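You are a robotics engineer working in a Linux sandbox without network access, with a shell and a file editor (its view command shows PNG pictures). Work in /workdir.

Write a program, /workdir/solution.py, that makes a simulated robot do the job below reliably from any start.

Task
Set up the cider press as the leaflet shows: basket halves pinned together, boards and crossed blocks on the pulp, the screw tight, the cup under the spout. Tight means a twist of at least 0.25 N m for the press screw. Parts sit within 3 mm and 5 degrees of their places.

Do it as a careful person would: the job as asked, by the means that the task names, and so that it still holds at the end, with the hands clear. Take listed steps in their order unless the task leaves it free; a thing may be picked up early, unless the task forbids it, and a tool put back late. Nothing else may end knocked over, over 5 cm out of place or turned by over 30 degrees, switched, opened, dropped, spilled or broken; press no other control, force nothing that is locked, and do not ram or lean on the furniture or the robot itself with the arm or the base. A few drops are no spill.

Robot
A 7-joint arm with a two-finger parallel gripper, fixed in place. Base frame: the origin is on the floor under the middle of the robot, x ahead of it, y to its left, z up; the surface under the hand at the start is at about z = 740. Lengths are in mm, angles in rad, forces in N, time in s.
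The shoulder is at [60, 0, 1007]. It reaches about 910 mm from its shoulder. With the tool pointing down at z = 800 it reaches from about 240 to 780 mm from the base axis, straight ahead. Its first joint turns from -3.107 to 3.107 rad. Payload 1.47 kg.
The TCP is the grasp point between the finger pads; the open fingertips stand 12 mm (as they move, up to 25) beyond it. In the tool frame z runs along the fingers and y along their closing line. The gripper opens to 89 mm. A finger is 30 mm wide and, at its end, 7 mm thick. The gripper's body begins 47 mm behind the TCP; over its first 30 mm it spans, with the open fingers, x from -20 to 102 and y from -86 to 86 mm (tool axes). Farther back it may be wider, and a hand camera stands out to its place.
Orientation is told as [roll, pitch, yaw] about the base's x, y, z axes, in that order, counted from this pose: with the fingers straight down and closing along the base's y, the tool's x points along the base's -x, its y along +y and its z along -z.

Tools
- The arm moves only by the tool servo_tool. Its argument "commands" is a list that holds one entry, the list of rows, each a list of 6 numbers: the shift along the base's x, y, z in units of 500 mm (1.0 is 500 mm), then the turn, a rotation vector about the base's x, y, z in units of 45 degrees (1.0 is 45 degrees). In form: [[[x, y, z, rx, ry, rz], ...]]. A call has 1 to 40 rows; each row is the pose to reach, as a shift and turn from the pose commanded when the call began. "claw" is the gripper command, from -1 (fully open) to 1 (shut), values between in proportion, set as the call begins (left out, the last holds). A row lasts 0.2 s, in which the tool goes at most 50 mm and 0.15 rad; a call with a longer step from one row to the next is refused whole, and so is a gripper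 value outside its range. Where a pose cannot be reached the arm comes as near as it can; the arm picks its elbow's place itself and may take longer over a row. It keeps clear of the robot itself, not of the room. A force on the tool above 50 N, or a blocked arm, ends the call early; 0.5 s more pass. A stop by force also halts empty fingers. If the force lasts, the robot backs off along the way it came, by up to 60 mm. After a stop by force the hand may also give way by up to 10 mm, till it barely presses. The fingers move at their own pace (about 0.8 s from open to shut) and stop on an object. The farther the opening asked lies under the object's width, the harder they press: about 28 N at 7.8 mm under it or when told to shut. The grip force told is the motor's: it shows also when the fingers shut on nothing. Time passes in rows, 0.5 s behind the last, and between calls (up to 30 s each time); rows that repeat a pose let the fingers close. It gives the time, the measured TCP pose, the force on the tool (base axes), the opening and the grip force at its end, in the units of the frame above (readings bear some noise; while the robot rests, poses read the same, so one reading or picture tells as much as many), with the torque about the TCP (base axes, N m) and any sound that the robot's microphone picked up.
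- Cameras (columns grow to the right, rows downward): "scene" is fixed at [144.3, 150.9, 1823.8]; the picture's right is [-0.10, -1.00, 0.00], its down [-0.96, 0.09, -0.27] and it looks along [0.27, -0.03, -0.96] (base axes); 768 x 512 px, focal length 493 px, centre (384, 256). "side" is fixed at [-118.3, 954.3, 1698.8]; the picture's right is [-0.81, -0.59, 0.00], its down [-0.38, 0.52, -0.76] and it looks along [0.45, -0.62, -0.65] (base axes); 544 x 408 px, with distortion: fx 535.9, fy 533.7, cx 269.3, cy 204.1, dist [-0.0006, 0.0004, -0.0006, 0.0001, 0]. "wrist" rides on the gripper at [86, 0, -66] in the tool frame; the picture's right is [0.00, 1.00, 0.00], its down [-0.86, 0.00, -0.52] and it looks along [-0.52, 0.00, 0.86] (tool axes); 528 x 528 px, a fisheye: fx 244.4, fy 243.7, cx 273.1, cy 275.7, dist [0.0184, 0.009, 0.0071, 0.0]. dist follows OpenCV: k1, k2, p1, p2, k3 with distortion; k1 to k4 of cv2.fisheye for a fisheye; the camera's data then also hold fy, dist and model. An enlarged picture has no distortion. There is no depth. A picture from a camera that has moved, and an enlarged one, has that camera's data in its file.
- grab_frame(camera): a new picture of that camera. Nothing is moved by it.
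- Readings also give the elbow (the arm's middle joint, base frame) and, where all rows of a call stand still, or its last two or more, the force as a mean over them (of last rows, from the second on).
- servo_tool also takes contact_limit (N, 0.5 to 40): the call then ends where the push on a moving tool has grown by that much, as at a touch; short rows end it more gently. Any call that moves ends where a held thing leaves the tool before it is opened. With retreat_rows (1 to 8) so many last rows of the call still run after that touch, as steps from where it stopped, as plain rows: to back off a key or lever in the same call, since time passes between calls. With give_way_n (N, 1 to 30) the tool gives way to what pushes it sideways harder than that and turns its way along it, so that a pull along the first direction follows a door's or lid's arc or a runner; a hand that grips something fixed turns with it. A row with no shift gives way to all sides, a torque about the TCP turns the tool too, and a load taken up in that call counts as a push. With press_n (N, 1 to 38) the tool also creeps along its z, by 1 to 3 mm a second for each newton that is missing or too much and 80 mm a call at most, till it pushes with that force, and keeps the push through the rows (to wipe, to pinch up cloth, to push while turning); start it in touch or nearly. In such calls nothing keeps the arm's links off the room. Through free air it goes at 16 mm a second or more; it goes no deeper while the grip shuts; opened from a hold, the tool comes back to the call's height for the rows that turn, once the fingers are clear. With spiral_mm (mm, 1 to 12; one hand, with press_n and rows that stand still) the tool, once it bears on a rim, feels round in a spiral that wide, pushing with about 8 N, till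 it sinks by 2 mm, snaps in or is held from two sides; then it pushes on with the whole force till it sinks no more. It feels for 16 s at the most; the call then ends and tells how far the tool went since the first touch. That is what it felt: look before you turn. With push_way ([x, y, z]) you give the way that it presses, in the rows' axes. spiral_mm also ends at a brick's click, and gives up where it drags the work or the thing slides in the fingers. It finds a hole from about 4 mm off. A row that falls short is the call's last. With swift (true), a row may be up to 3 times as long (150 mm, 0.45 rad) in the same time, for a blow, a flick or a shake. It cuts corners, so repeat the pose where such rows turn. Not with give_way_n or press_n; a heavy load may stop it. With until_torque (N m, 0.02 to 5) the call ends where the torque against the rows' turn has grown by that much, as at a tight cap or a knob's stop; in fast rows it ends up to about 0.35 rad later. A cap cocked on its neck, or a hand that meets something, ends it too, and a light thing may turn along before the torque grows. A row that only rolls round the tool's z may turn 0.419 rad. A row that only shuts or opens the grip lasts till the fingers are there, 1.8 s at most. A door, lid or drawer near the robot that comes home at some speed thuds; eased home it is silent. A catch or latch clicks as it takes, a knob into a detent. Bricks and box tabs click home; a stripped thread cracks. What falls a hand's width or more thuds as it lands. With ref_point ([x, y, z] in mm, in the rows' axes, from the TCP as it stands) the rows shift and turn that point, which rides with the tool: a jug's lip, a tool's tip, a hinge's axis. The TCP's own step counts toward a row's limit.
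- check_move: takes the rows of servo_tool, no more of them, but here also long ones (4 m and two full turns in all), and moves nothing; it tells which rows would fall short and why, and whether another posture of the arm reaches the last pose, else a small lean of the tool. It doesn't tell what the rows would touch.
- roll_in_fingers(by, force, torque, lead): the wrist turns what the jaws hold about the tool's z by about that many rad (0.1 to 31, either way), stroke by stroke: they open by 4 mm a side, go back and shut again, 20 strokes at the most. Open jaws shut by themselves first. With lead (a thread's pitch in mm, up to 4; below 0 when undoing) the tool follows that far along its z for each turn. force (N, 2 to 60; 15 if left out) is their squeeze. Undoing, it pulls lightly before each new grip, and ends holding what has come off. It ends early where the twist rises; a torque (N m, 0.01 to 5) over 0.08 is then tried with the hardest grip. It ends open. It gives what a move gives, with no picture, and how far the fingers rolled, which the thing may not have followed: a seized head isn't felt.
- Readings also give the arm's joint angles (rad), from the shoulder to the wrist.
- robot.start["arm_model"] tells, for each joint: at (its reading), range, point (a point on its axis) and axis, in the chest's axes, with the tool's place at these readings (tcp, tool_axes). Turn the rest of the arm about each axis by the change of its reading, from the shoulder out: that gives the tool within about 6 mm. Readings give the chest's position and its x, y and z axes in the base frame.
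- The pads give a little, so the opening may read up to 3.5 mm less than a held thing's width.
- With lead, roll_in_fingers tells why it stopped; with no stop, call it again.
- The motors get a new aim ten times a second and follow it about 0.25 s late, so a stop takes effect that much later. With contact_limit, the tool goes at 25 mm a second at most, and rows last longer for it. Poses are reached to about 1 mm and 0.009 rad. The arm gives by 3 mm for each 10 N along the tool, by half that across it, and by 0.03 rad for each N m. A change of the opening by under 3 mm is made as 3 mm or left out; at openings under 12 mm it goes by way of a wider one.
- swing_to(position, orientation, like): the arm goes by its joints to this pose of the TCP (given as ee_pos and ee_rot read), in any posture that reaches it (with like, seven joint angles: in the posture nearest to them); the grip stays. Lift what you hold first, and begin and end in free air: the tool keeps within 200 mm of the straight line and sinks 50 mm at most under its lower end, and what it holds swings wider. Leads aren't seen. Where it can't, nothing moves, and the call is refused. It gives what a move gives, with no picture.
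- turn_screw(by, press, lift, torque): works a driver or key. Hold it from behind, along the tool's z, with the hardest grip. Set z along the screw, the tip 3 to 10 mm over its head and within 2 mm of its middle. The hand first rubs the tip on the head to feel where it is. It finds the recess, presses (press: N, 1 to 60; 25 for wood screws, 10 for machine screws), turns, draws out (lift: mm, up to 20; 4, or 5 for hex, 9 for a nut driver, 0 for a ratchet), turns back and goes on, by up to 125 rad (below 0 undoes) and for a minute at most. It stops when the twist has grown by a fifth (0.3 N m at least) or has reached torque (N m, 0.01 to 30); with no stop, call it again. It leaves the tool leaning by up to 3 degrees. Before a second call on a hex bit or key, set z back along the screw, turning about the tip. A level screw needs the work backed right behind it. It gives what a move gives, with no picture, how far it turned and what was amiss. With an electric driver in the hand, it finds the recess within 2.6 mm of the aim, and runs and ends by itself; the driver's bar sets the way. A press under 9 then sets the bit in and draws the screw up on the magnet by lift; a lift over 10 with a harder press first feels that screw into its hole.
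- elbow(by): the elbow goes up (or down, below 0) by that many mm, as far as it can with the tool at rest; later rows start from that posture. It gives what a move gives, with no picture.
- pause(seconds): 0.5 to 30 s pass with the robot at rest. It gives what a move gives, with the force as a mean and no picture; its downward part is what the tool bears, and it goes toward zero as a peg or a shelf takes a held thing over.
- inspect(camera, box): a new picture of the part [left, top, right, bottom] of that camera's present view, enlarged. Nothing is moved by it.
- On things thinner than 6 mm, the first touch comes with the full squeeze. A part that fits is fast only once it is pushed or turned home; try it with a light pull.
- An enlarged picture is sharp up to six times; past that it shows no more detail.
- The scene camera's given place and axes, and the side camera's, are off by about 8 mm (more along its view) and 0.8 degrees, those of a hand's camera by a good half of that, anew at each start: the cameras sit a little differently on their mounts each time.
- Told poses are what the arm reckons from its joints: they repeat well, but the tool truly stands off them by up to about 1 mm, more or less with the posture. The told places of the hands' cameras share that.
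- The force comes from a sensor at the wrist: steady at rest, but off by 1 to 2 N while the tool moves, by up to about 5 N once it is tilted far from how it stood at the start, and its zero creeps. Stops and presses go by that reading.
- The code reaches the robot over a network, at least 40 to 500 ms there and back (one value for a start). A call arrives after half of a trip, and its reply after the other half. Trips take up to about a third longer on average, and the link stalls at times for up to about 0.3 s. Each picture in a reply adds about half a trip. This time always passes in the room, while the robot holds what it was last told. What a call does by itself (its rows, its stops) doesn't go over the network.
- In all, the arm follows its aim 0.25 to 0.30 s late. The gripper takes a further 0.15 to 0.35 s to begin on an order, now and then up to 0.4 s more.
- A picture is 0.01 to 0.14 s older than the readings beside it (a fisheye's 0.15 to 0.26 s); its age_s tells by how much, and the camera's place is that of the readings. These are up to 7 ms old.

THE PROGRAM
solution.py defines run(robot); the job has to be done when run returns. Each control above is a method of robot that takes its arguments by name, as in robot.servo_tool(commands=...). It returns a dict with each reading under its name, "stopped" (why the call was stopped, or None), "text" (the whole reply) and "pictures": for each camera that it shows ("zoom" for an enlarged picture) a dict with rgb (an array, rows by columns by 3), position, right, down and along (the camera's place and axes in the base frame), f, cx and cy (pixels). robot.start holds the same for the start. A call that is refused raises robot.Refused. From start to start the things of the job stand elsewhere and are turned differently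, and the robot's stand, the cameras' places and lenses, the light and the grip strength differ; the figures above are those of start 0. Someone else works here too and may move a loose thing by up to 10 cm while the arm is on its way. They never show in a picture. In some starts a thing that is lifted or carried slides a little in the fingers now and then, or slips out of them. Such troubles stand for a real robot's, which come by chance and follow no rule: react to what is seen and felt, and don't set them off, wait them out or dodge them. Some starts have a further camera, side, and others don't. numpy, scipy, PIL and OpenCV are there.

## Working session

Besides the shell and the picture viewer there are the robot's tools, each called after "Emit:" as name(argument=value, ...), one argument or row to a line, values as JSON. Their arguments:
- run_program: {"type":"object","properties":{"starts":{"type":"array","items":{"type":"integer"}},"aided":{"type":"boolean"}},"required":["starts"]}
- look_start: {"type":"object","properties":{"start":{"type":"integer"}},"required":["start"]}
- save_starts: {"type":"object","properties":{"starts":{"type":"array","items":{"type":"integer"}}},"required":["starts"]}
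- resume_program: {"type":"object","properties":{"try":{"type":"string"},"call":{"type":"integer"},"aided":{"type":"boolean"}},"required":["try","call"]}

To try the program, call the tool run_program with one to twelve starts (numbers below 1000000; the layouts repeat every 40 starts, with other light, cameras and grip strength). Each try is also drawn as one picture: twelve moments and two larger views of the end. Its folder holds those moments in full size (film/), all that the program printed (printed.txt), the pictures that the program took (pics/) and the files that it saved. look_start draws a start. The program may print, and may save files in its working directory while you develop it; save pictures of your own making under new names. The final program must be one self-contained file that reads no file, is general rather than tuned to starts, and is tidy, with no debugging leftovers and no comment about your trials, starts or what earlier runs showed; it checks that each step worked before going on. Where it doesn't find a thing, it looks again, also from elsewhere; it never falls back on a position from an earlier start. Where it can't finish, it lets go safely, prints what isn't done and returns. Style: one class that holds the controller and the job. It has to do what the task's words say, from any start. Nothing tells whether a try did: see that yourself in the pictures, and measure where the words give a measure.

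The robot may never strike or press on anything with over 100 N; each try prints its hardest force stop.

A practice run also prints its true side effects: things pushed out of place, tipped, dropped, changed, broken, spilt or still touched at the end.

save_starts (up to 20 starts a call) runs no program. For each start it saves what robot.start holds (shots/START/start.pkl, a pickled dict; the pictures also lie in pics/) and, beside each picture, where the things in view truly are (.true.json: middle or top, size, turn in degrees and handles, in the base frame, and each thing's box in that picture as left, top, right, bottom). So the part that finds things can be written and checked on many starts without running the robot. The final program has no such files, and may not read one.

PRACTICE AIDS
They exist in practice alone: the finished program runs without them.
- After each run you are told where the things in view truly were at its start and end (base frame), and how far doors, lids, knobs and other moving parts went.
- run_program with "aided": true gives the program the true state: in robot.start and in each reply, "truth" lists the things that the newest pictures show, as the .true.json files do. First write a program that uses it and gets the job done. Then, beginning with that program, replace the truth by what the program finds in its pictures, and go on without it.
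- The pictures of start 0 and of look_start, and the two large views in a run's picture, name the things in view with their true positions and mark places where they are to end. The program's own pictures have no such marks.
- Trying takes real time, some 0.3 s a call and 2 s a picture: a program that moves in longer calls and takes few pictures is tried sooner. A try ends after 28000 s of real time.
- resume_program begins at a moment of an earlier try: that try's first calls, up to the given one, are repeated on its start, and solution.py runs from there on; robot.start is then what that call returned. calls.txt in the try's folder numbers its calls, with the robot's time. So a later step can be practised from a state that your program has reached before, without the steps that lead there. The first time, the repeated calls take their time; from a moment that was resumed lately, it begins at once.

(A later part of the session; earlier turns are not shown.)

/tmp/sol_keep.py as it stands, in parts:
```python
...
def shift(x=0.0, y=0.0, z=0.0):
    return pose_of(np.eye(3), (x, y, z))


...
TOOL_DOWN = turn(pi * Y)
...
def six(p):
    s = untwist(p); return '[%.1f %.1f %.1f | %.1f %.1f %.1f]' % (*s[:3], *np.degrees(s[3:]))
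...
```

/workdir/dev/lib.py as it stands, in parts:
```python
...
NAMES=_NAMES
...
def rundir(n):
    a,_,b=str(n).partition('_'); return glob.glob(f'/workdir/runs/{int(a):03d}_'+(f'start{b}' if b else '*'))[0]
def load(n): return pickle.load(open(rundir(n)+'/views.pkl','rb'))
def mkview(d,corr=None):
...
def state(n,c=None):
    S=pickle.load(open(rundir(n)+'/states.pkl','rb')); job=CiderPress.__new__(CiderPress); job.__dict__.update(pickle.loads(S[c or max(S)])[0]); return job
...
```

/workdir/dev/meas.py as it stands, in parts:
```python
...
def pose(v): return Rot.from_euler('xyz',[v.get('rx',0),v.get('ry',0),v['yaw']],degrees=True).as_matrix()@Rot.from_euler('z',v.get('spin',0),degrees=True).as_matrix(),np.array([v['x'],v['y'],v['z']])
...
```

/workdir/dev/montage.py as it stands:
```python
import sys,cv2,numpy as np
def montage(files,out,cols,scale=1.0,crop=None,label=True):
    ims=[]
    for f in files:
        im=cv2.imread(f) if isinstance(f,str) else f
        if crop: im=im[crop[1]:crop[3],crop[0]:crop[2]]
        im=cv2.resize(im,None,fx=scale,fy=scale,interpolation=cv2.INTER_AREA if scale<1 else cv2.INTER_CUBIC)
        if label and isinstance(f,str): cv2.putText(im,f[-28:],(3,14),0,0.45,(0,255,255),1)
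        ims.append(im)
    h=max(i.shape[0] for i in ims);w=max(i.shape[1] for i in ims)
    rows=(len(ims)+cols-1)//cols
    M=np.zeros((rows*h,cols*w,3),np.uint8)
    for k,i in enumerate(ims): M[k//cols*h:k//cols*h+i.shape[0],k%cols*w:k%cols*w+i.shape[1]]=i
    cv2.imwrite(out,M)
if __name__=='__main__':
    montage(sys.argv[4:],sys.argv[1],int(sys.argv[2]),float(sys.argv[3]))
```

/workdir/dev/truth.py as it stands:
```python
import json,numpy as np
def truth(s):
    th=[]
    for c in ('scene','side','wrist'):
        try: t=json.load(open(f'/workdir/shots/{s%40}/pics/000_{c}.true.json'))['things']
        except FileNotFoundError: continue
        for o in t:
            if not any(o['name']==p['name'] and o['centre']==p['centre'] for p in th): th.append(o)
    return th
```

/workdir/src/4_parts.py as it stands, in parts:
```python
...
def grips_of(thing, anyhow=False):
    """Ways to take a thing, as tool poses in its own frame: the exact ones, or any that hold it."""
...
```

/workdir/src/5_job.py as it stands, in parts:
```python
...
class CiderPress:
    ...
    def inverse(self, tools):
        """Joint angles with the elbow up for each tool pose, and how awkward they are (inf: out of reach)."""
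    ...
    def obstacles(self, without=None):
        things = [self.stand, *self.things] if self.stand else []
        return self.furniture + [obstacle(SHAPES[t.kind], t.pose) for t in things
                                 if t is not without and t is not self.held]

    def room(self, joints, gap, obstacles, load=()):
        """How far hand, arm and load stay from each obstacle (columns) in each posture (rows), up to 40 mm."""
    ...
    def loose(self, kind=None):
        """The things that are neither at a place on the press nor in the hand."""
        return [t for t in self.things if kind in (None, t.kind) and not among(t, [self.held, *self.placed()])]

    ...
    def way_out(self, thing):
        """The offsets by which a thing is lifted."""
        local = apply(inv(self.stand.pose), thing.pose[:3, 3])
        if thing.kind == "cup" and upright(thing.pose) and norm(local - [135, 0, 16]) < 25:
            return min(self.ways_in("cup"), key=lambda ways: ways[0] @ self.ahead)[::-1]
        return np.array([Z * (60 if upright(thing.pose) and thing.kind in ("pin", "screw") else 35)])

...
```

Emit:
run_program(
  starts=[89,90,91,94,95,96,97,99,103,105,121,123],
  aided=true,
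)

```text
start 89: the program ran to its end; ended at 1088 s after 452 calls; force stops 0; side effects: none; picture: runs/035_start89/film.png
truly, at the start (base frame, mm): press stand middle [407.0, 477.0, 824.0], turned -45.0 degrees; basket half middle [262.0, 790.0, 795.0], turned -17.0 degrees; pressing board middle [147.0, 710.0, 753.0], turned 120.0 degrees; basket half middle [681.0, 409.0, 795.0], turned -45.0 degrees; pressing board middle [688.0, 221.0, 753.0], turned -117.0 degrees; pressing block middle [295.0, 315.0, 750.0], turned 22.0 degrees; pressing block middle [42.0, 579.0, 750.0], turned 165.0 degrees; pressing block middle [194.0, 557.0, 750.0], turned -57.0 degrees; pressing block middle [147.0, 444.0, 750.0], turned 34.0 degrees; thrust disc middle [550.0, 348.0, 749.0], turned 144.0 degrees; locking pin middle [472.0, 194.0, 782.0], turned -51.0 degrees; locking pin middle [507.0, 151.0, 782.0], turned -51.0 degrees; juice cup middle [282.0, 593.0, 766.0], turned 46.0 degrees; press screw middle [551.0, 97.0, 801.0], turned -51.0 degrees; short green log middle [-3.0, 682.0, 750.0], turned 45.0 degrees; short plain log middle [-39.0, 718.0, 750.0], turned 45.0 degrees
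truly, at the end (base frame, mm): press stand middle [406.0, 477.0, 824.0], turned -45.0 degrees; basket half middle [401.0, 472.0, 879.0], turned 135.0 degrees; pressing board middle [405.0, 476.0, 912.0], turned 135.0 degrees; basket half middle [453.0, 526.0, 879.0], turned -45.0 degrees; pressing board middle [450.0, 521.0, 912.0], turned -45.0 degrees; pressing block middle [409.0, 481.0, 955.0], turned -136.0 degrees; pressing block middle [408.0, 517.0, 935.0], turned 135.0 degrees; pressing block middle [446.0, 481.0, 935.0], turned -45.0 degrees; pressing block middle [445.0, 517.0, 955.0], turned -135.0 degrees; thrust disc middle [426.0, 498.0, 974.0], turned 129.0 degrees; locking pin middle [368.0, 557.0, 924.0], turned -45.0 degrees; locking pin middle [485.0, 440.0, 924.0], turned 136.0 degrees; juice cup middle [333.0, 402.0, 782.0], turned 91.0 degrees; press screw middle [427.0, 498.0, 950.0], turned 84.0 degrees
The cider press is set up.

start 90: the program ran to its end; ended at 1195 s after 506 calls; force stops 0; side effects: none; picture: runs/035_start90/film.png
truly, at the start (base frame, mm): press stand middle [381.0, 523.0, 824.0], turned -43.0 degrees; basket half middle [277.0, 740.0, 795.0], turned -56.0 degrees; pressing board middle [203.0, 631.0, 753.0], turned -43.0 degrees; basket half middle [645.0, 470.0, 795.0], turned -134.0 degrees; pressing board middle [622.0, 268.0, 753.0], turned -61.0 degrees; pressing block middle [82.0, 771.0, 750.0], turned 17.0 degrees; pressing block middle [151.0, 525.0, 750.0], turned -70.0 degrees; pressing block middle [52.0, 561.0, 750.0], turned -46.0 degrees; pressing block middle [26.0, 613.0, 750.0], turned -70.0 degrees; thrust disc middle [490.0, 332.0, 749.0], turned -22.0 degrees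; locking pin middle [374.0, 261.0, 782.0], turned -44.0 degrees; locking pin middle [413.0, 223.0, 782.0], turned -44.0 degrees; juice cup middle [180.0, 439.0, 766.0], turned -175.0 degrees; press screw middle [556.0, 156.0, 758.0], turned 76.0 degrees; pin rack middle [420.0, 216.0, 760.0], turned -44.0 degrees
truly, at the end (base frame, mm): press stand middle [381.0, 522.0, 824.0], turned -43.0 degrees; basket half middle [427.0, 571.0, 879.0], turned -43.0 degrees; pressing board middle [379.0, 520.0, 912.0], turned 137.0 degrees; basket half middle [376.0, 517.0, 879.0], turned 137.0 degrees; pressing board middle [422.0, 566.0, 912.0], turned -43.0 degrees; pressing block middle [420.0, 563.0, 955.0], turned 47.0 degrees; pressing block middle [383.0, 524.0, 955.0], turned -133.0 degrees; pressing block middle [382.0, 561.0, 935.0], turned -43.0 degrees; pressing block middle [420.0, 526.0, 935.0], turned -43.0 degrees; thrust disc middle [402.0, 544.0, 974.0], turned 175.0 degrees; locking pin middle [462.0, 487.0, 924.0], turned -43.0 degrees; locking pin middle [341.0, 600.0, 924.0], turned -44.0 degrees; juice cup middle [310.0, 446.0, 782.0], turned 83.0 degrees; press screw middle [401.0, 544.0, 950.0], turned -99.0 degrees; pin rack middle [420.0, 216.0, 760.0], turned -44.0 degrees
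The cider press is set up.

start 91: the program ran to its end; ended at 1330 s after 691 calls; force stops 0; side effects: none; picture: runs/035_start91/film.png
truly, at the start (base frame, mm): press stand middle [486.0, 71.0, 824.0], turned -90.0 degrees; basket half middle [595.0, 318.0, 795.0], turned -78.0 degrees; pressing board middle [429.0, 378.0, 753.0], turned -93.0 degrees; basket half middle [656.0, -265.0, 795.0], turned 7.0 degrees; pressing board middle [639.0, -137.0, 753.0], turned -158.0 degrees; pressing block middle [479.0, 259.0, 750.0], turned -174.0 degrees; pressing block middle [293.0, 137.0, 750.0], turned -33.0 degrees; pressing block middle [297.0, 269.0, 750.0], turned -78.0 degrees; pressing block middle [351.0, 382.0, 750.0], turned 159.0 degrees; thrust disc middle [429.0, -312.0, 749.0], turned 163.0 degrees; locking pin middle [320.0, -102.0, 782.0], turned -97.0 degrees; locking pin middle [313.0, -156.0, 782.0], turned -97.0 degrees; juice cup middle [390.0, 254.0, 766.0], turned -107.0 degrees; press screw middle [305.0, -343.0, 758.0], turned 139.0 degrees; pin rack middle [312.0, -166.0, 760.0], turned -97.0 degrees
truly, at the end (base frame, mm): press stand middle [486.0, 71.0, 824.0], turned -90.0 degrees; basket half middle [479.0, 71.0, 879.0], turned 90.0 degrees; pressing board middle [547.0, 71.0, 912.0], turned -90.0 degrees; basket half middle [554.0, 71.0, 879.0], turned -90.0 degrees; pressing board middle [485.0, 71.0, 912.0], turned 90.0 degrees; pressing block middle [543.0, 71.0, 955.0], turned -180.0 degrees; pressing block middle [490.0, 70.0, 955.0], turned -180.0 degrees; pressing block middle [518.0, 97.0, 935.0], turned -90.0 degrees; pressing block middle [517.0, 45.0, 935.0], turned 91.0 degrees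; thrust disc middle [516.0, 71.0, 974.0], turned 75.0 degrees; locking pin middle [517.0, 153.0, 924.0], turned -90.0 degrees; locking pin middle [517.0, -12.0, 924.0], turned -91.0 degrees; juice cup middle [382.0, 70.0, 782.0], turned 43.0 degrees; press screw middle [516.0, 71.0, 950.0], turned -129.0 degrees; leaflet middle [768.0, 197.0, 873.0], turned -90.0 degrees; pin rack middle [312.0, -166.0, 760.0], turned -97.0 degrees
The cider press is set up.

start 94: the program ran to its end; ended at 1094 s after 486 calls; force stops 0; side effects: none; picture: runs/035_start94/film.png
truly, at the start (base frame, mm): press stand middle [427.0, 400.0, 824.0], turned -46.0 degrees; basket half middle [303.0, 690.0, 795.0], turned -63.0 degrees; pressing board middle [171.0, 602.0, 753.0], turned -43.0 degrees; basket half middle [682.0, 279.0, 795.0], turned -35.0 degrees; pressing board middle [655.0, 113.0, 753.0], turned -101.0 degrees; pressing block middle [10.0, 470.0, 750.0], turned 36.0 degrees; pressing block middle [66.0, 568.0, 750.0], turned -78.0 degrees; pressing block middle [186.0, 464.0, 750.0], turned -151.0 degrees; pressing block middle [208.0, 330.0, 750.0], turned -178.0 degrees; thrust disc middle [549.0, 206.0, 749.0], turned -59.0 degrees; locking pin middle [409.0, 143.0, 782.0], turned -38.0 degrees; locking pin middle [452.0, 109.0, 782.0], turned -38.0 degrees; juice cup middle [281.0, 489.0, 766.0], turned 166.0 degrees; press screw middle [311.0, 162.0, 751.0], turned -174.0 degrees; pin rack middle [460.0, 102.0, 760.0], turned -38.0 degrees
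truly, at the end (base frame, mm): press stand middle [426.0, 400.0, 824.0], turned -46.0 degrees; basket half middle [475.0, 447.0, 879.0], turned -46.0 degrees; pressing board middle [425.0, 401.0, 912.0], turned 134.0 degrees; basket half middle [420.0, 396.0, 879.0], turned 134.0 degrees; pressing board middle [470.0, 443.0, 912.0], turned -46.0 degrees; pressing block middle [431.0, 441.0, 935.0], turned -46.0 degrees; pressing block middle [466.0, 403.0, 935.0], turned 134.0 degrees; pressing block middle [429.0, 403.0, 955.0], turned 44.0 degrees; pressing block middle [466.0, 440.0, 955.0], turned -136.0 degrees; thrust disc middle [447.0, 421.0, 974.0], turned -136.0 degrees; locking pin middle [505.0, 362.0, 924.0], turned -47.0 degrees; locking pin middle [390.0, 481.0, 924.0], turned -47.0 degrees; juice cup middle [351.0, 327.0, 782.0], turned 148.0 degrees; press screw middle [448.0, 421.0, 950.0], turned 122.0 degrees; pin rack middle [460.0, 102.0, 760.0], turned -38.0 degrees
The cider press is set up.

start 95: the program ran to its end; ended at 1095 s after 481 calls; force stops 0; side effects: none; picture: runs/035_start95/film.png
truly, at the start (base frame, mm): press stand middle [369.0, 443.0, 824.0], turned -44.0 degrees; basket half middle [295.0, 730.0, 795.0], turned -51.0 degrees; pressing board middle [128.0, 677.0, 753.0], turned -43.0 degrees; basket half middle [591.0, 323.0, 795.0], turned -48.0 degrees; pressing board middle [615.0, 496.0, 753.0], turned 118.0 degrees; pressing block middle [155.0, 476.0, 750.0], turned 69.0 degrees; pressing block middle [23.0, 641.0, 750.0], turned -35.0 degrees; pressing block middle [34.0, 507.0, 750.0], turned -60.0 degrees; pressing block middle [250.0, 288.0, 750.0], turned -135.0 degrees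; thrust disc middle [462.0, 266.0, 749.0], turned 16.0 degrees; locking pin middle [408.0, 159.0, 782.0], turned -47.0 degrees; locking pin middle [446.0, 119.0, 782.0], turned -47.0 degrees; juice cup middle [196.0, 542.0, 766.0], turned -54.0 degrees; press screw middle [592.0, 142.0, 758.0], turned 5.0 degrees; pin rack middle [453.0, 111.0, 760.0], turned -47.0 degrees
truly, at the end (base frame, mm): press stand middle [369.0, 443.0, 824.0], turned -45.0 degrees; basket half middle [417.0, 492.0, 879.0], turned -45.0 degrees; pressing board middle [412.0, 487.0, 912.0], turned -44.0 degrees; basket half middle [364.0, 439.0, 879.0], turned 135.0 degrees; pressing board middle [368.0, 443.0, 912.0], turned 135.0 degrees; pressing block middle [371.0, 447.0, 955.0], turned 46.0 degrees; pressing block middle [372.0, 484.0, 935.0], turned -44.0 degrees; pressing block middle [409.0, 446.0, 935.0], turned 135.0 degrees; pressing block middle [408.0, 483.0, 955.0], turned -134.0 degrees; thrust disc middle [390.0, 464.0, 974.0], turned -119.0 degrees; locking pin middle [331.0, 523.0, 924.0], turned -46.0 degrees; locking pin middle [449.0, 407.0, 924.0], turned -45.0 degrees; juice cup middle [296.0, 369.0, 782.0], turned -70.0 degrees; press screw middle [390.0, 465.0, 950.0], turned 135.0 degrees
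The cider press is set up.

start 96: the program ran to its end; ended at 715 s after 373 calls; force stops 0; side effects: none; picture: runs/035_start96/film.png
truly, at the start (base frame, mm): press stand middle [301.0, 513.0, 824.0], turned -45.0 degrees; basket half middle [155.0, 824.0, 795.0], turned -67.0 degrees; pressing board middle [7.0, 729.0, 753.0], turned -150.0 degrees; basket half middle [630.0, 351.0, 795.0], turned -146.0 degrees; pressing board middle [503.0, 242.0, 753.0], turned -26.0 degrees; pressing block middle [174.0, 387.0, 750.0], turned -134.0 degrees; pressing block middle [219.0, 665.0, 750.0], turned -169.0 degrees; pressing block middle [12.0, 527.0, 750.0], turned 122.0 degrees; pressing block middle [73.0, 674.0, 750.0], turned 119.0 degrees; thrust disc middle [402.0, 341.0, 749.0], turned -54.0 degrees; locking pin middle [326.0, 218.0, 782.0], turned -35.0 degrees; locking pin middle [371.0, 187.0, 782.0], turned -35.0 degrees; juice cup middle [122.0, 591.0, 766.0], turned 3.0 degrees; press screw middle [540.0, 488.0, 758.0], turned 73.0 degrees; pin rack middle [379.0, 181.0, 760.0], turned -35.0 degrees
truly, at the end (base frame, mm): press stand middle [301.0, 513.0, 824.0], turned -45.0 degrees; basket half middle [348.0, 560.0, 879.0], turned -44.0 degrees; pressing board middle [345.0, 556.0, 912.0], turned -45.0 degrees; basket half middle [295.0, 507.0, 879.0], turned 135.0 degrees; pressing board middle [299.0, 511.0, 912.0], turned 134.0 degrees; pressing block middle [340.0, 552.0, 955.0], turned 45.0 degrees; pressing block middle [262.0, 755.0, 750.0], turned -169.0 degrees; pressing block middle [340.0, 516.0, 935.0], turned -45.0 degrees; pressing block middle [304.0, 552.0, 935.0], turned -45.0 degrees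; thrust disc middle [402.0, 341.0, 749.0], turned -54.0 degrees; locking pin middle [380.0, 475.0, 924.0], turned -45.0 degrees; locking pin middle [263.0, 592.0, 924.0], turned -44.0 degrees; juice cup middle [122.0, 591.0, 766.0], turned 3.0 degrees; press screw middle [540.0, 488.0, 758.0], turned 73.0 degrees
Stopped, because no grip was found for the block. Not done: block, disc, screw, cup, tightening the screw.

start 97: the program ran to its end; ended at 914 s after 446 calls; force stops 0; side effects: none; picture: runs/035_start97/film.png
truly, at the start (base frame, mm): press stand middle [466.0, 456.0, 824.0], turned -42.0 degrees; basket half middle [291.0, 726.0, 795.0], turned -31.0 degrees; pressing board middle [161.0, 690.0, 753.0], turned -44.0 degrees; basket half middle [750.0, 416.0, 795.0], turned 81.0 degrees; pressing board middle [653.0, 236.0, 753.0], turned 56.0 degrees; pressing block middle [208.0, 551.0, 750.0], turned 49.0 degrees; pressing block middle [120.0, 605.0, 750.0], turned 125.0 degrees; pressing block middle [123.0, 500.0, 750.0], turned -34.0 degrees; pressing block middle [29.0, 593.0, 750.0], turned 137.0 degrees; thrust disc middle [545.0, 273.0, 749.0], turned -49.0 degrees; locking pin middle [437.0, 206.0, 782.0], turned -47.0 degrees; locking pin middle [474.0, 165.0, 782.0], turned -47.0 degrees; juice cup middle [177.0, 393.0, 766.0], turned -10.0 degrees; press screw middle [650.0, 49.0, 758.0], turned 10.0 degrees; pin rack middle [481.0, 158.0, 760.0], turned -47.0 degrees
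truly, at the end (base frame, mm): press stand middle [466.0, 456.0, 824.0], turned -42.0 degrees; basket half middle [511.0, 506.0, 879.0], turned -43.0 degrees; pressing board middle [465.0, 455.0, 912.0], turned 138.0 degrees; basket half middle [461.0, 451.0, 879.0], turned 137.0 degrees; pressing board middle [507.0, 500.0, 912.0], turned -42.0 degrees; pressing block middle [505.0, 461.0, 935.0], turned -43.0 degrees; pressing block middle [504.0, 496.0, 955.0], turned -132.0 degrees; pressing block middle [467.0, 496.0, 935.0], turned -43.0 degrees; pressing block middle [468.0, 458.0, 955.0], turned -133.0 degrees; thrust disc middle [486.0, 477.0, 974.0], turned 2.0 degrees; locking pin middle [547.0, 422.0, 924.0], turned -41.0 degrees; locking pin middle [425.0, 535.0, 924.0], turned -42.0 degrees; juice cup middle [396.0, 379.0, 782.0], turned 159.0 degrees; press screw middle [486.0, 478.0, 950.0], turned 138.0 degrees; pin rack middle [481.0, 158.0, 760.0], turned -47.0 degrees; leaflet middle [521.0, 793.0, 873.0], turned -44.0 degrees
The cider press is set up.

start 99: the program ran to its end; ended at 1066 s after 477 calls; force stops 0; side effects: none; picture: runs/035_start99/film.png
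truly, at the start (base frame, mm): press stand middle [353.0, 485.0, 824.0], turned -39.0 degrees; basket half middle [184.0, 734.0, 795.0], turned -45.0 degrees; pressing board middle [120.0, 657.0, 753.0], turned -47.0 degrees; basket half middle [615.0, 394.0, 795.0], turned 26.0 degrees; pressing board middle [572.0, 174.0, 753.0], turned -170.0 degrees; pressing block middle [55.0, 471.0, 750.0], turned -70.0 degrees; pressing block middle [121.0, 521.0, 750.0], turned -120.0 degrees; pressing block middle [189.0, 574.0, 750.0], turned -35.0 degrees; pressing block middle [21.0, 586.0, 750.0], turned -96.0 degrees; thrust disc middle [445.0, 275.0, 749.0], turned -45.0 degrees; locking pin middle [378.0, 197.0, 782.0], turned -53.0 degrees; locking pin middle [411.0, 153.0, 782.0], turned -53.0 degrees; juice cup middle [256.0, 283.0, 766.0], turned 23.0 degrees; press screw middle [453.0, 97.0, 801.0], turned -53.0 degrees
truly, at the end (base frame, mm): press stand middle [353.0, 486.0, 824.0], turned -39.0 degrees; basket half middle [396.0, 539.0, 879.0], turned -40.0 degrees; pressing board middle [353.0, 484.0, 912.0], turned 140.0 degrees; basket half middle [348.0, 480.0, 879.0], turned 140.0 degrees; pressing board middle [393.0, 533.0, 912.0], turned -40.0 degrees; pressing block middle [393.0, 492.0, 935.0], turned 140.0 degrees; pressing block middle [356.0, 488.0, 955.0], turned -129.0 degrees; pressing block middle [389.0, 528.0, 955.0], turned -129.0 degrees; pressing block middle [352.0, 525.0, 935.0], turned 141.0 degrees; thrust disc middle [372.0, 509.0, 974.0], turned -106.0 degrees; locking pin middle [308.0, 562.0, 924.0], turned -39.0 degrees; locking pin middle [437.0, 456.0, 924.0], turned 141.0 degrees; juice cup middle [286.0, 404.0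, 782.0], turned -168.0 degrees; press screw middle [372.0, 509.0, 950.0], turned -122.0 degrees; leaflet middle [463.0, 771.0, 873.0], turned -44.0 degrees
The cider press is set up.

start 103: the program ran to its end; ended at 1374 s after 528 calls; force stops 0; side effects: none; picture: runs/035_start103/film.png
truly, at the start (base frame, mm): press stand middle [329.0, 561.0, 824.0], turned -37.0 degrees; basket half middle [190.0, 837.0, 795.0], turned 131.0 degrees; pressing board middle [103.0, 694.0, 753.0], turned -138.0 degrees; basket half middle [594.0, 547.0, 795.0], turned -130.0 degrees; pressing board middle [573.0, 324.0, 753.0], turned 28.0 degrees; pressing block middle [185.0, 404.0, 750.0], turned -112.0 degrees; pressing block middle [110.0, 590.0, 750.0], turned 105.0 degrees; pressing block middle [-43.0, 668.0, 750.0], turned -48.0 degrees; pressing block middle [16.0, 757.0, 750.0], turned 142.0 degrees; thrust disc middle [415.0, 373.0, 749.0], turned -46.0 degrees; locking pin middle [335.0, 289.0, 782.0], turned -47.0 degrees; locking pin middle [372.0, 249.0, 782.0], turned -47.0 degrees; juice cup middle [177.0, 651.0, 766.0], turned -45.0 degrees; press screw middle [491.0, 147.0, 758.0], turned -113.0 degrees
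truly, at the end (base frame, mm): press stand middle [313.0, 521.0, 824.0], turned -39.0 degrees; basket half middle [308.0, 516.0, 879.0], turned 141.0 degrees; pressing board middle [313.0, 521.0, 912.0], turned 141.0 degrees; basket half middle [356.0, 575.0, 879.0], turned -40.0 degrees; pressing board middle [352.0, 569.0, 912.0], turned -39.0 degrees; pressing block middle [353.0, 529.0, 935.0], turned -39.0 degrees; pressing block middle [315.0, 525.0, 955.0], turned 51.0 degrees; pressing block middle [312.0, 562.0, 935.0], turned 140.0 degrees; pressing block middle [349.0, 565.0, 955.0], turned -130.0 degrees; thrust disc middle [332.0, 546.0, 974.0], turned -175.0 degrees; locking pin middle [396.0, 493.0, 924.0], turned -39.0 degrees; locking pin middle [268.0, 598.0, 924.0], turned -38.0 degrees; juice cup middle [247.0, 441.0, 782.0], turned 97.0 degrees; press screw middle [332.0, 545.0, 950.0], turned 173.0 degrees; pin rack middle [379.0, 241.0, 760.0], turned -47.0 degrees
The cider press is set up.

start 105: the program ran to its end; ended at 1154 s after 556 calls; force stops 0; side effects: none; picture: runs/035_start105/film.png
truly, at the start (base frame, mm): press stand middle [536.0, 196.0, 824.0], turned -85.0 degrees; basket half middle [574.0, 518.0, 795.0], turned -92.0 degrees; pressing board middle [446.0, 496.0, 753.0], turned -172.0 degrees; basket half middle [830.0, -25.0, 795.0], turned 55.0 degrees; pressing board middle [570.0, -89.0, 753.0], turned -92.0 degrees; pressing block middle [325.0, 199.0, 750.0], turned 54.0 degrees; pressing block middle [395.0, 426.0, 750.0], turned -92.0 degrees; pressing block middle [520.0, 397.0, 750.0], turned 94.0 degrees; pressing block middle [358.0, 583.0, 750.0], turned 99.0 degrees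; thrust disc middle [475.0, -30.0, 749.0], turned -87.0 degrees; locking pin middle [363.0, -1.0, 782.0], turned -103.0 degrees; locking pin middle [350.0, -54.0, 782.0], turned -103.0 degrees; juice cup middle [331.0, 340.0, 766.0], turned -55.0 degrees; press screw middle [334.0, -122.0, 801.0], turned -103.0 degrees; short green log middle [380.0, 635.0, 750.0], turned 0.0 degrees
truly, at the end (base frame, mm): press stand middle [536.0, 196.0, 824.0], turned -85.0 degrees; basket half middle [604.0, 203.0, 879.0], turned -86.0 degrees; pressing board middle [536.0, 197.0, 912.0], turned 95.0 degrees; basket half middle [528.0, 196.0, 879.0], turned 95.0 degrees; pressing board middle [598.0, 201.0, 912.0], turned -85.0 degrees; pressing block middle [592.0, 202.0, 955.0], turned 5.0 degrees; pressing block middle [570.0, 174.0, 935.0], turned -85.0 degrees; pressing block middle [540.0, 196.0, 955.0], turned 5.0 degrees; pressing block middle [565.0, 225.0, 935.0], turned 95.0 degrees; thrust disc middle [566.0, 199.0, 974.0], turned 170.0 degrees; locking pin middle [559.0, 282.0, 924.0], turned -83.0 degrees; locking pin middle [573.0, 117.0, 924.0], turned 96.0 degrees; juice cup middle [432.0, 187.0, 782.0], turned 69.0 degrees; press screw middle [566.0, 199.0, 950.0], turned -22.0 degrees; pin rack middle [348.0, -64.0, 760.0], turned -103.0 degrees
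The cider press is set up.

start 121: the program ran to its end; ended at 1029 s after 520 calls; force stops 0; side effects: none; picture: runs/035_start121/film.png
truly, at the start (base frame, mm): press stand middle [398.0, 430.0, 824.0], turned -48.0 degrees; basket half middle [278.0, 686.0, 795.0], turned -56.0 degrees; pressing board middle [145.0, 587.0, 753.0], turned -50.0 degrees; basket half middle [712.0, 426.0, 795.0], turned -164.0 degrees; pressing board middle [690.0, 171.0, 753.0], turned -162.0 degrees; pressing block middle [216.0, 321.0, 750.0], turned 99.0 degrees; pressing block middle [153.0, 392.0, 750.0], turned -156.0 degrees; pressing block middle [80.0, 501.0, 750.0], turned -77.0 degrees; pressing block middle [104.0, 718.0, 750.0], turned -40.0 degrees; thrust disc middle [567.0, 255.0, 749.0], turned 48.0 degrees; locking pin middle [427.0, 146.0, 782.0], turned -54.0 degrees; locking pin middle [460.0, 102.0, 782.0], turned -54.0 degrees; juice cup middle [215.0, 496.0, 766.0], turned 41.0 degrees; press screw middle [501.0, 45.0, 801.0], turned -54.0 degrees; short green log middle [-3.0, 612.0, 750.0], turned 45.0 degrees; short plain log middle [-39.0, 647.0, 750.0], turned 45.0 degrees
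truly, at the end (base frame, mm): press stand middle [398.0, 430.0, 824.0], turned -48.0 degrees; basket half middle [449.0, 476.0, 879.0], turned -48.0 degrees; pressing board middle [443.0, 470.0, 912.0], turned -48.0 degrees; basket half middle [393.0, 426.0, 879.0], turned 132.0 degrees; pressing board middle [398.0, 430.0, 912.0], turned 132.0 degrees; pressing block middle [401.0, 432.0, 955.0], turned -138.0 degrees; pressing block middle [402.0, 469.0, 935.0], turned 133.0 degrees; pressing block middle [438.0, 431.0, 935.0], turned 132.0 degrees; pressing block middle [439.0, 468.0, 955.0], turned -138.0 degrees; thrust disc middle [420.0, 451.0, 974.0], turned -122.0 degrees; locking pin middle [476.0, 389.0, 924.0], turned -50.0 degrees; locking pin middle [365.0, 513.0, 924.0], turned 130.0 degrees; juice cup middle [320.0, 361.0, 782.0], turned 83.0 degrees; press screw middle [420.0, 450.0, 950.0], turned -89.0 degrees; leaflet middle [487.0, 716.0, 873.0], turned -46.0 degrees
The cider press is set up.

start 123: the program ran to its end; ended at 919 s after 461 calls; force stops 0; side effects: none; picture: runs/035_start123/film.png
truly, at the start (base frame, mm): press stand middle [308.0, 516.0, 824.0], turned -46.0 degrees; basket half middle [243.0, 766.0, 795.0], turned -44.0 degrees; pressing board middle [15.0, 679.0, 753.0], turned 139.0 degrees; basket half middle [588.0, 451.0, 795.0], turned -94.0 degrees; pressing board middle [506.0, 238.0, 753.0], turned -25.0 degrees; pressing block middle [19.0, 507.0, 750.0], turned -124.0 degrees; pressing block middle [132.0, 423.0, 750.0], turned -160.0 degrees; pressing block middle [-39.0, 610.0, 750.0], turned 0.0 degrees; pressing block middle [125.0, 715.0, 750.0], turned 49.0 degrees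; thrust disc middle [404.0, 346.0, 749.0], turned -48.0 degrees; locking pin middle [369.0, 232.0, 782.0], turned -47.0 degrees; locking pin middle [407.0, 192.0, 782.0], turned -47.0 degrees; juice cup middle [118.0, 599.0, 766.0], turned -102.0 degrees; press screw middle [455.0, 141.0, 801.0], turned -47.0 degrees; pin rack middle [414.0, 185.0, 760.0], turned -47.0 degrees
truly, at the end (base frame, mm): press stand middle [308.0, 516.0, 824.0], turned -46.0 degrees; basket half middle [357.0, 564.0, 879.0], turned -45.0 degrees; pressing board middle [307.0, 516.0, 912.0], turned 134.0 degrees; basket half middle [302.0, 511.0, 879.0], turned 134.0 degrees; pressing board middle [353.0, 559.0, 912.0], turned -46.0 degrees; pressing block middle [349.0, 518.0, 935.0], turned 134.0 degrees; pressing block middle [348.0, 554.0, 955.0], turned 44.0 degrees; pressing block middle [312.0, 556.0, 935.0], turned -46.0 degrees; pressing block middle [312.0, 519.0, 955.0], turned 44.0 degrees; thrust disc middle [330.0, 537.0, 974.0], turned -154.0 degrees; locking pin middle [387.0, 478.0, 924.0], turned -46.0 degrees; locking pin middle [272.0, 596.0, 924.0], turned 134.0 degrees; juice cup middle [232.0, 443.0, 782.0], turned -58.0 degrees; press screw middle [330.0, 537.0, 950.0], turned -47.0 degrees
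The cider press is set up.
```

```bash
cd /workdir; export OMP_NUM_THREADS=1; python3 dev/final.py 35; for d in runs/035_*; do echo "== $d"; grep "SETBACK\|SLIP\|HARD\|NUDGE\|TEXT\|ELBOW" $d/dbg.txt | sed 's/grip \([a-z ]*\) \[.*NUDGE/\1 NUDGE/' | cut -c1-90 | tr '\n' ';'; echo; done
```

```text
103 bas(-1,-1,0) bas(-1,-1,0) pin(-2,0,0) pin(0,-1,0) boa(-1,0,0) boa(-1,0,0) blo(-1,-1,0) blo(-1,0,0) blo(-1,0,0) blo(0,-1,0) dis(-1,-1,0) scr(-1,0,-13) cup(-1,-1,0)
105 bas(-1,-1,0) bas(0,-1,0) pin(0,-1,0) pin(0,-1,0) boa(-1,-1,0) boa(-1,0,0) blo(-1,0,0) blo(-2,-1,0) blo(0,-1,0) blo(0,0,0) dis(0,0,0) scr(0,0,-13) cup(-1,0,0)
121 bas(-2,0,0) bas(0,0,0) pin(-1,-1,0) pin(-1,0,0) boa(-1,0,0) boa(1,0,0) blo(1,0,0) blo(0,0,0) blo(0,-1,0) blo(0,1,0) dis(0,-1,0) scr(0,0,-13) cup(-1,-1,0)
123 bas(-1,-1,0) bas(0,0,0) pin(0,0,0) pin(0,-1,0) boa(0,-1,0) boa(-1,0,0) blo(-1,0,0) blo(-1,1,0) blo(1,0,0) blo(-1,1,0) dis(0,0,0) scr(0,0,-13) cup(0,0,0)
89 bas(-1,0,0) bas(1,-1,0) pin(0,0,0) pin(0,-1,0) boa(0,0,0) boa(-1,0,0) blo(0,-1,0) blo(-1,-1,0) blo(0,-1,0) blo(-1,-1,0) dis(1,-1,0) scr(0,0,-13) cup(0,1,0)
90 bas(-1,0,0) bas(1,0,0) pin(0,1,0) pin(0,0,0) boa(2,0,0) boa(1,0,0) blo(1,0,0) blo(0,0,0) blo(-1,1,0) blo(1,0,0) dis(0,0,0) scr(0,0,-13) cup(-1,0,0)
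91 bas(-1,0,0) bas(1,0,0) pin(-1,1,0) pin(-1,0,0) boa(0,0,0) boa(0,0,0) blo(-2,0,0) blo(-1,0,0) blo(-1,0,0) blo(0,1,0) dis(0,0,0) scr(0,0,-13) cup(-1,1,0)
94 bas(-1,-1,0) bas(1,0,0) pin(0,0,0) pin(0,-1,0) boa(-1,-1,0) boa(-1,0,0) blo(-2,0,0) blo(-1,0,0) blo(-1,-1,0) blo(0,0,0) dis(0,-1,0) scr(0,0,-13) cup(0,0,0)
95 bas(-2,-1,0) bas(0,-1,0) pin(0,0,0) pin(-1,-1,0) boa(0,-1,0) boa(-1,-1,0) blo(-1,-1,0) blo(0,0,0) blo(0,-1,0) blo(0,-1,0) dis(0,0,0) scr(0,-1,-13) cup(-1,1,0)
96 bas(0,0,0) bas(2,0,0) pin(1,0,0) pin(1,0,0) boa(2,0,0) boa(-1,1,0) blo(0,1,0) blo(0,-1,0) blo(1,0,0) blo far dis far scr far cup far
97 bas(-1,0,0) bas(1,0,0) pin(-1,0,0) pin(1,0,0) boa(0,0,0) boa(1,1,0) blo(0,0,0) blo(0,0,0) blo(1,1,0) blo(1,0,0) dis(1,1,0) scr(0,0,-13) cup(-1,0,0)
99 bas(-1,0,0) bas(0,0,0) pin(-1,0,0) pin(0,1,0) boa(1,1,0) boa(-1,2,0) blo(0,1,0) blo(0,1,0) blo(1,2,0) blo(1,1,0) dis(0,0,0) scr(0,0,-13) cup(1,0,0)
== runs/035_start103
 94 SETBACK the basket half did not go down into its place;
== runs/035_start105
 46    ELBOW 153 [-0.27 -0.6   0.94  2.06 -0.07  1.49  1.62] want [ 0.98 -0.28  0.    2.04;114 SETBACK the basket half is not where it was;262    SLIP at [447. 497. 926.] gap 0.0;262 SETBACK the board has slipped out;322 board NUDGE 2.4;454    SLIP at [ 513.   24. 1037.] gap 0.0;454    TEXT heard: thud;454 SETBACK the disc has slipped out;
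== runs/035_start121
 69 basket half NUDGE 2.1;294 block NUDGE 1.9;340 block NUDGE 2.2;389 block NUDGE 1.8;435 disc NUDGE 1.8;
== runs/035_start123
  0    ELBOW 129 [ 1.22 -0.66 -0.53  2.02 -0.32  1.7  -2.4 ] want [ 0.37 -0.53  0.    2.04; 71 SETBACK something has been moved near the basket half;
== runs/035_start89
213 board NUDGE 2.2;
== runs/035_start90
220 board NUDGE 2.2;303    SLIP at [  85.  701. 1021.] gap 0.0;303    TEXT heard: thud;303 SETBACK the block has slipped out;352    SLIP at [ 85. 718. 940.] gap 0.0;352 SETBACK the block has slipped out;
== runs/035_start91
  0    ELBOW 213 [ 1.35 -0.81 -0.93  2.1  -0.62  1.59 -2.56] want [-0.01 -0.36  0.    2.14; 42    ELBOW 165 [-0.1  -0.76  0.64  2.27 -0.11  1.59  1.69] want [ 0.85 -0.55  0.    2.24;140 SETBACK the basket half did not go down into its place;193 basket half NUDGE 1.8;280 SETBACK the board is not where it was;304    SLIP at [428. 373. 874.] gap 0.0;304 SETBACK the board has slipped out;339 board NUDGE 2.0;385 board NUDGE 2.6;506 block NUDGE 2.0;528 block NUDGE 3.6;604 SETBACK the screw is not where it was;
== runs/035_start94
101 basket half NUDGE 1.9;466 cup NUDGE 2.6;
== runs/035_start95
 93 SETBACK the board did not go down into its place;
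== runs/035_start96
 70 SETBACK something has been moved near the basket half;291 SETBACK the block is not where it was;326 SETBACK no grip was found for the block;335 SETBACK no grip was found for the block;344 SETBACK no grip was found for the block;353 SETBACK no grip was found for the block;362 SETBACK no grip was found for the block;371 SETBACK no grip was found for the block;
== runs/035_start97

== runs/035_start99
350 SETBACK the disc is not where it was;374    SLIP at [ 468.  349. 1030.] gap 0.0;374    TEXT heard: thud;374 SETBACK the disc has slipped out;
```

View /workdir/runs/035_start96/film.png

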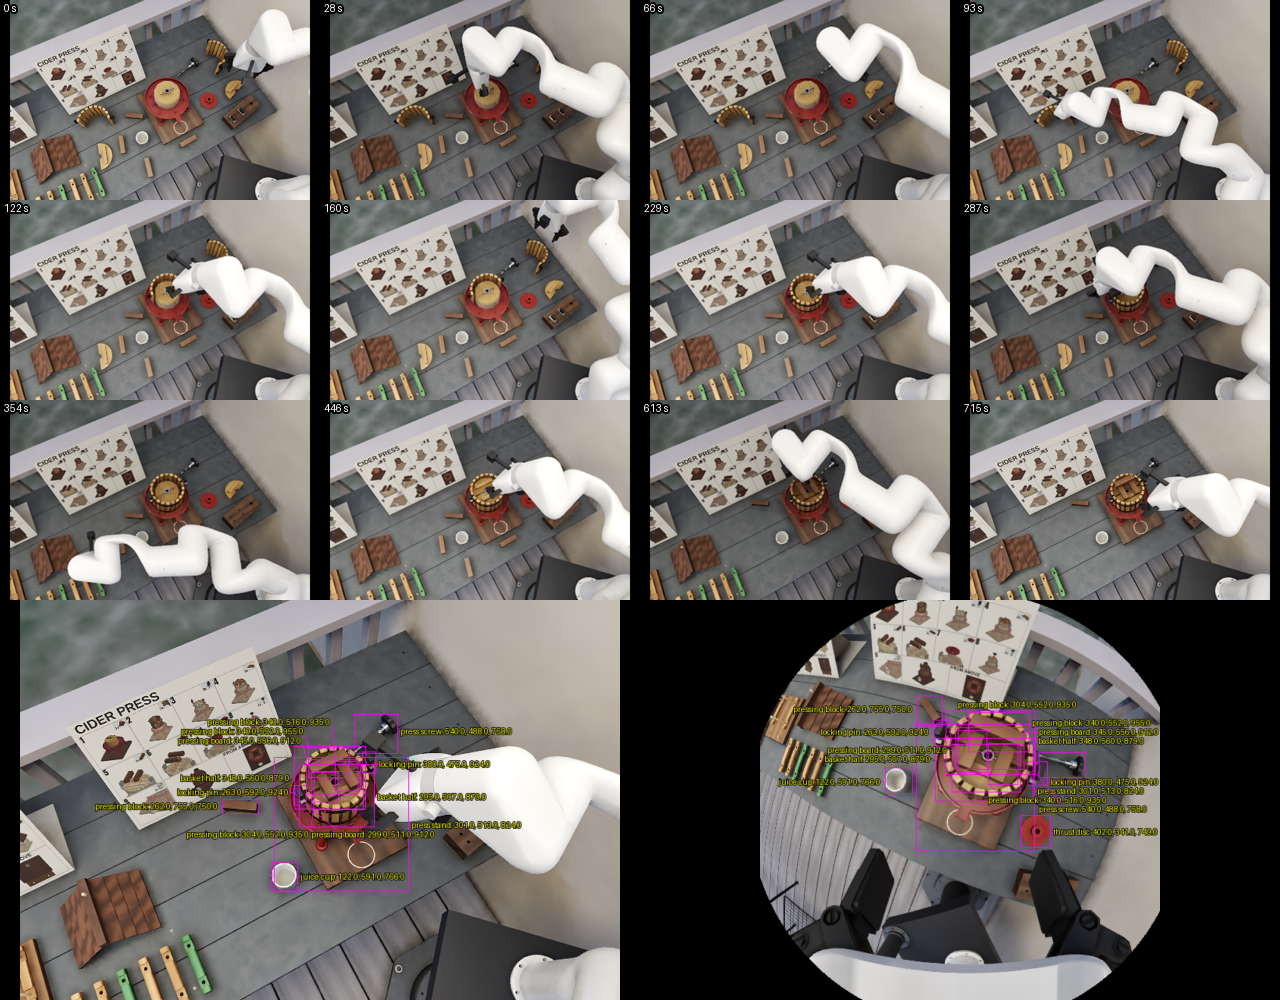

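```bash
cd /workdir/dev; export OMP_NUM_THREADS=1; cat > /tmp/room.py <<'E'
from lib import *
def why(job,thing,g,n=5):
    ob=job.obstacles(); names=['bench','col','mast']+['f%d'%k for k in range(len(job.furniture)-3)]+['stand']+[t.kind for t in job.things]
    tools=np.array([[t,t@shift(z=-35),t@shift(z=-70),shift(*job.way_out(thing)[-1])@t] for t in (thing.pose@gr.tool for gr in g)])
    j,s=job.inverse(tools.reshape(-1,4,4)); j=j.reshape(-1,4,7); s=s.reshape(-1,4).max(axis=1); out=[]
    for k in np.flatnonzero(np.isfinite(s)):
        r=job.room(j[k],g[k].opening,ob); out.append((r.min(),k,r.min(axis=0),r.min(axis=1)))
    out.sort(key=lambda o:-o[0]); print(len(g),'reachable',len(out))
    for r,k,rr,rp in out[:n]: print(round(r,1),g[k].opening,round(g[k].cost,1),six(g[k].tool@TOOL_DOWN),[(n,round(float(x),1)) for n,x in zip(names,rr) if x<3],rp)
E
cat > /tmp/t.py <<'E'
exec(open('/tmp/room.py').read())
S=pickle.load(open(rundir('35_96')+'/states.pkl','rb')); print(list(S)[-8:])
job=state('35_96',326)
b=job.loose('block')[0]; print(six(b.pose),six(inv(job.stand.pose)@b.pose))
why(job,b,grips_of(b)); why(job,b,grips_of(b,True))
E
PYTHONPATH=.:$PYTHONPATH python3 /tmp/t.py
```

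```text
[284, 300, 326, 335, 344, 353, 362, 371]
[261.4 755.8 740.0 | -0.0 0.0 11.1] [-114.4 -199.6 -0.0 | -0.0 -0.0 146.1]
210 reachable 68
-30.9 32 0.9 [-0.0 -17.2 30.5 | 11.8 -11.8 89.4] [('bench', 2.9), ('stand', -9.9), ('basket half', -16.3), ('board', -7.9), ('block', -13.5), ('basket half', -16.3), ('board', -7.9), ('pin', -30.9), ('block', -13.8)] [-30.93 -13.81  -8.51 -12.78]
-30.9 28 1.7 [-0.0 -17.2 30.5 | 11.8 -11.8 89.4] [('bench', 2.7), ('stand', -9.9), ('basket half', -16.3), ('board', -7.9), ('block', -13.5), ('basket half', -16.3), ('board', -7.9), ('pin', -30.9), ('block', -13.8)] [-30.93 -13.81  -8.51 -12.78]
-30.9 32 0.9 [-0.0 -17.2 30.5 | 11.8 11.8 -89.4] [('bench', 2.9), ('basket half', -16.3), ('board', -7.9), ('block', -13.5), ('basket half', -16.3), ('board', -7.9), ('pin', -30.9), ('block', -13.8)] [-30.93 -13.81  12.57 -12.78]
-30.9 28 1.7 [-0.0 -17.2 30.5 | 11.8 11.8 -89.4] [('bench', 2.7), ('basket half', -16.3), ('board', -7.9), ('block', -13.5), ('basket half', -16.3), ('board', -7.9), ('pin', -30.9), ('block', -13.8)] [-30.93 -13.81  12.57 -12.78]
-34.0 32 1.5 [-0.0 -29.2 30.5 | 11.8 -11.8 89.4] [('bench', 2.9), ('stand', -9.9), ('basket half', -16.1), ('board', -9.0), ('block', -16.2), ('basket half', -16.1), ('board', -7.7), ('pin', -34.0), ('block', -21.8)] [-33.95 -13.61 -10.7  -12.57]
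1440 reachable 418
-14.1 33 2.2 [0.0 -36.2 36.6 | 7.1 -7.1 89.8] [('stand', -9.3), ('basket half', -11.9), ('board', -1.1), ('block', -6.7), ('basket half', 1.5), ('pin', -14.1), ('block', -12.1)] [-14.1   -7.91 -11.89  -3.45]
-14.1 33 2.2 [0.0 -36.2 36.6 | 7.1 7.1 -89.8] [('basket half', 1.5), ('block', -6.7), ('basket half', 1.5), ('pin', -14.1), ('block', -12.1)] [-14.1    4.67  14.26   5.06]
-18.4 33 1.6 [0.0 -35.4 31.7 | 7.1 -7.1 89.8] [('stand', -6.1), ('basket half', -12.0), ('board', -2.0), ('block', -6.0), ('basket half', -3.5), ('pin', -18.4), ('block', -11.5)] [-18.43  -7.82 -11.97  -2.67]
-18.4 33 1.6 [0.0 -35.4 31.7 | 7.1 7.1 -89.8] [('basket half', -3.5), ('block', -6.1), ('basket half', -3.5), ('pin', -18.4), ('block', -11.5)] [-18.43  -0.27  14.91   0.12]
-18.7 33 3.3 [0.0 -45.1 35.2 | 7.1 -7.1 89.8] [('stand', -9.7), ('basket half', -11.1), ('board', -10.0), ('block', -11.2), ('basket half', 0.2), ('board', -0.4), ('pin', -17.8), ('block', -18.7)] [-18.71 -10.81 -10.86 -11.11]
```

```bash
cd /workdir/dev; export OMP_NUM_THREADS=1; cat plansim.py; cat > /tmp/t.py <<'E'
from lib import *
import os
rows=[]
for d in sorted(glob.glob('/workdir/runs/0[23]*')):
    if not os.path.exists(d+'/views.pkl') or int(d.split('/')[-1][:3])<28: continue
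    D=pickle.load(open(d+'/views.pkl','rb')); prev={}
    for v in D:
        cur={}
        for o in v['truth']: cur.setdefault(o['name'],[]).append(o)
        for n,os_ in cur.items():
            if n not in NAMES: continue
            old=prev.setdefault(n,[])
            for o in os_:
                c=np.array(o['centre'])
                if any(norm(c-q['centre'])<12 for q in old): continue
                src=[q for q in old if abs(q['yaw']-o['yaw'])<1.1 and abs(q['centre'][2]-c[2])<1.1 and norm(c-q['centre'])<125 and all(norm(np.subtract(p['centre'],q['centre']))>5 for p in os_)]
                held=any(h for k,p,h in v['things'])
                if src and c[2]<826 and (NAMES[n]=='stand' or c[2]<803) and not any(h and k==NAMES[n] for k,p,h in v['things']): rows.append((d.split('/')[-1],v['call'],NAMES[n],round(norm(c-src[0]['centre'])),round(norm(np.subtract(src[0]['centre'][:2],[60,0]))),round(norm(c[:2]-[60,0]))))
                old.append(o)
print(len(rows)); print('; '.join(' '.join(map(str,r)).replace('_start',':') for r in rows))
E
PYTHONPATH=.:$PYTHONPATH python3 /tmp/t.py; ls -d ../runs/0[23]* | awk -F/ '{print substr($3,1,3)}' | uniq -c | tr '\n' ' '
```

```text
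import sys; sys.path.insert(0,'/workdir/dev'); import lib; from lib import *
lib.VERBOSE=False
W=pickle.load(open('/workdir/dev/worlds.pkl','rb'))
def world(s):
    st=pickle.load(open(f'/workdir/shots/{s}/start.pkl','rb')); job=CiderPress(Record(start=st)); w=W[s]
    job.stand=Record(kind='stand',pose=w['stand'],seated=True); job.furniture=job.furniture+w['furniture'][2:]; job.bench=w['bench']
    job.things=[Record(kind=k,pose=p,seated=False) for k,p in w['things']]
    return job
def lean(t): return round(np.degrees(np.arccos(min(1,-t[2,2]))))
def why(job,t,spots):
    import collections
    names=['floor','col','wall','leaf','leaf2','stand']+[x.kind for x in job.things]; G=grips_of(t); obs=job.obstacles()
    tools=[t.pose@g.tool for g in G]; j,s=job.inverse([shift(*job.way_out(t)[-1])@a if b==35 else a@shift(z=-b) for a in tools for b in(0,35,70)]); j=j.reshape(-1,3,7); ok=np.isfinite(s.reshape(-1,3).max(axis=1))
    R=[(job.room(j[k],G[k].opening,obs).min(axis=0),k) for k in np.flatnonzero(ok)]; R.sort(key=lambda r:-r[0].min()); good=[k for r,k in R if r.min()>.3]
    msg=f'   {t.kind} r={norm(t.pose[:2,3]-[60,0]):.0f} grips {len(G)} reach {ok.sum()} free {len(good)} '
    if not good: return msg+str([(lean(G[k].tool),{n:round(v) for n,v in zip(names,r) if v<.3}) for r,k in R[:4]])
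    names=['floor','col','wall','leaf','leaf2','stand']+[x.kind for x in job.things if x is not t]; obs=job.obstacles(t); n=SYMMETRY[t.kind]; P=[]
    for sp in spots:
        pr=[(k,turn(2*pi*i/n*Z)) for k in good for i in range(n)]; ways=[(0,0,0),*WAY_IN[t.kind]]
        j,s=job.inverse([job.stand.pose@shift(*w)@sp.pose@a@G[k].tool for k,a in pr for w in ways]); j=j.reshape(len(pr),-1,7); ok=np.isfinite(s.reshape(len(pr),-1).max(axis=1))
        P+=[(job.room(j[i],G[pr[i][0]].width+7,obs).min(axis=0),pr[i][0]) for i in np.flatnonzero(ok)[:400]]
    P.sort(key=lambda r:-r[0].min())
    return msg+f'leans {sorted({lean(G[k].tool) for k in good})} put reach {len(P)} '+str([(lean(G[k].tool),{n:round(v) for n,v in zip(names,r) if v<.3}) for r,k in P[:3]])
def apply_plan(job,p,out):
    out.append((f'{p.thing.kind[:3]}{p.cost:.1f}/' if p.cost>3.2 or p.thing.kind=='screw' else '')+str(lean(p.grip.tool))+('' if p.spot else 'STAGE'))
    p.thing.pose=shift(z=-13.5*bool(p.spot and p.thing.kind=='screw'))@p.target
    if p.spot: p.spot.thing=p.thing
if __name__=='__main__':
  for s in (map(int,sys.argv[1:]) if len(sys.argv)>1 else range(40)):
    job=world(s); job.ahead=job.stand.pose[:3,0]*np.sign(job.stand.pose[:3,0]@(job.stand.pose[:3,3]-job.base)); job.open_air=job.stand.pose[:3,3]-100*job.ahead; job.mark_work_area(); out=[]; notes=[]; t0=time.time()
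    job.plan_ahead()
    for t in job.in_the_way:
        p=job.stopover(t); out.append('early-'+t.kind)
        if np.isfinite(p.cost): apply_plan(job,p,out)
        else: out.append('FAIL')
    if job.nearer: job.stand.pose=job.nearer.pose; job.nearer=None; out.append('PULL')
    for kind,spots in job.steps:
        for it in range(5):
            loose=job.loose(kind); free=[p for p in spots if p.thing is None]
            if not free or not loose: break
            try: apply_plan(job,job.choose(kind,free),out)
            except Setback:
                out.append(kind[:3].upper()+':XXX'); notes.append(why(job,loose[0],free)); loose[0].pose=job.stand.pose@free[0].pose; loose[0].seated=True; free[0].thing=loose[0]
    print(s,' '.join(out),f't{time.time()-t0:.0f}',*['\n'+n for n in notes],flush=True)
22
030:60 75 basket half 14 776 762; 030:93 195 board 73 569 635; 030:98 266 block 65 610 607; 031:111 227 block 83 560 481; 031:73 397 cup 96 501 472; 031:77 38 basket half 56 758 723; 031:78 268 block 63 544 481; 032:107 67 cup 74 615 684; 032:112 40 stand 68 515 503; 032:92 56 stand 43 632 589; 034:147 78 block 58 519 563; 034:147 145 stand 44 671 627; 034:81 77 stand 80 547 521; 034:83 88 stand 40 573 600; 034:86 227 basket half 62 729 670; 034:86 755 screw 110 485 579; 034:88 82 stand 51 537 492; 035:123 65 basket half 67 788 821; 035:123 66 basket half 86 788 832; 035:90 357 block 12 732 720; 035:91 280 board 64 595 544; 035:96 291 block 100 684 782
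      8 020       8 021       6 022       2 023       6 024       6 025       4 026       6 027       1 028       1 029       8 030      10 031      10 032       1 033       8 034      12 035 
```

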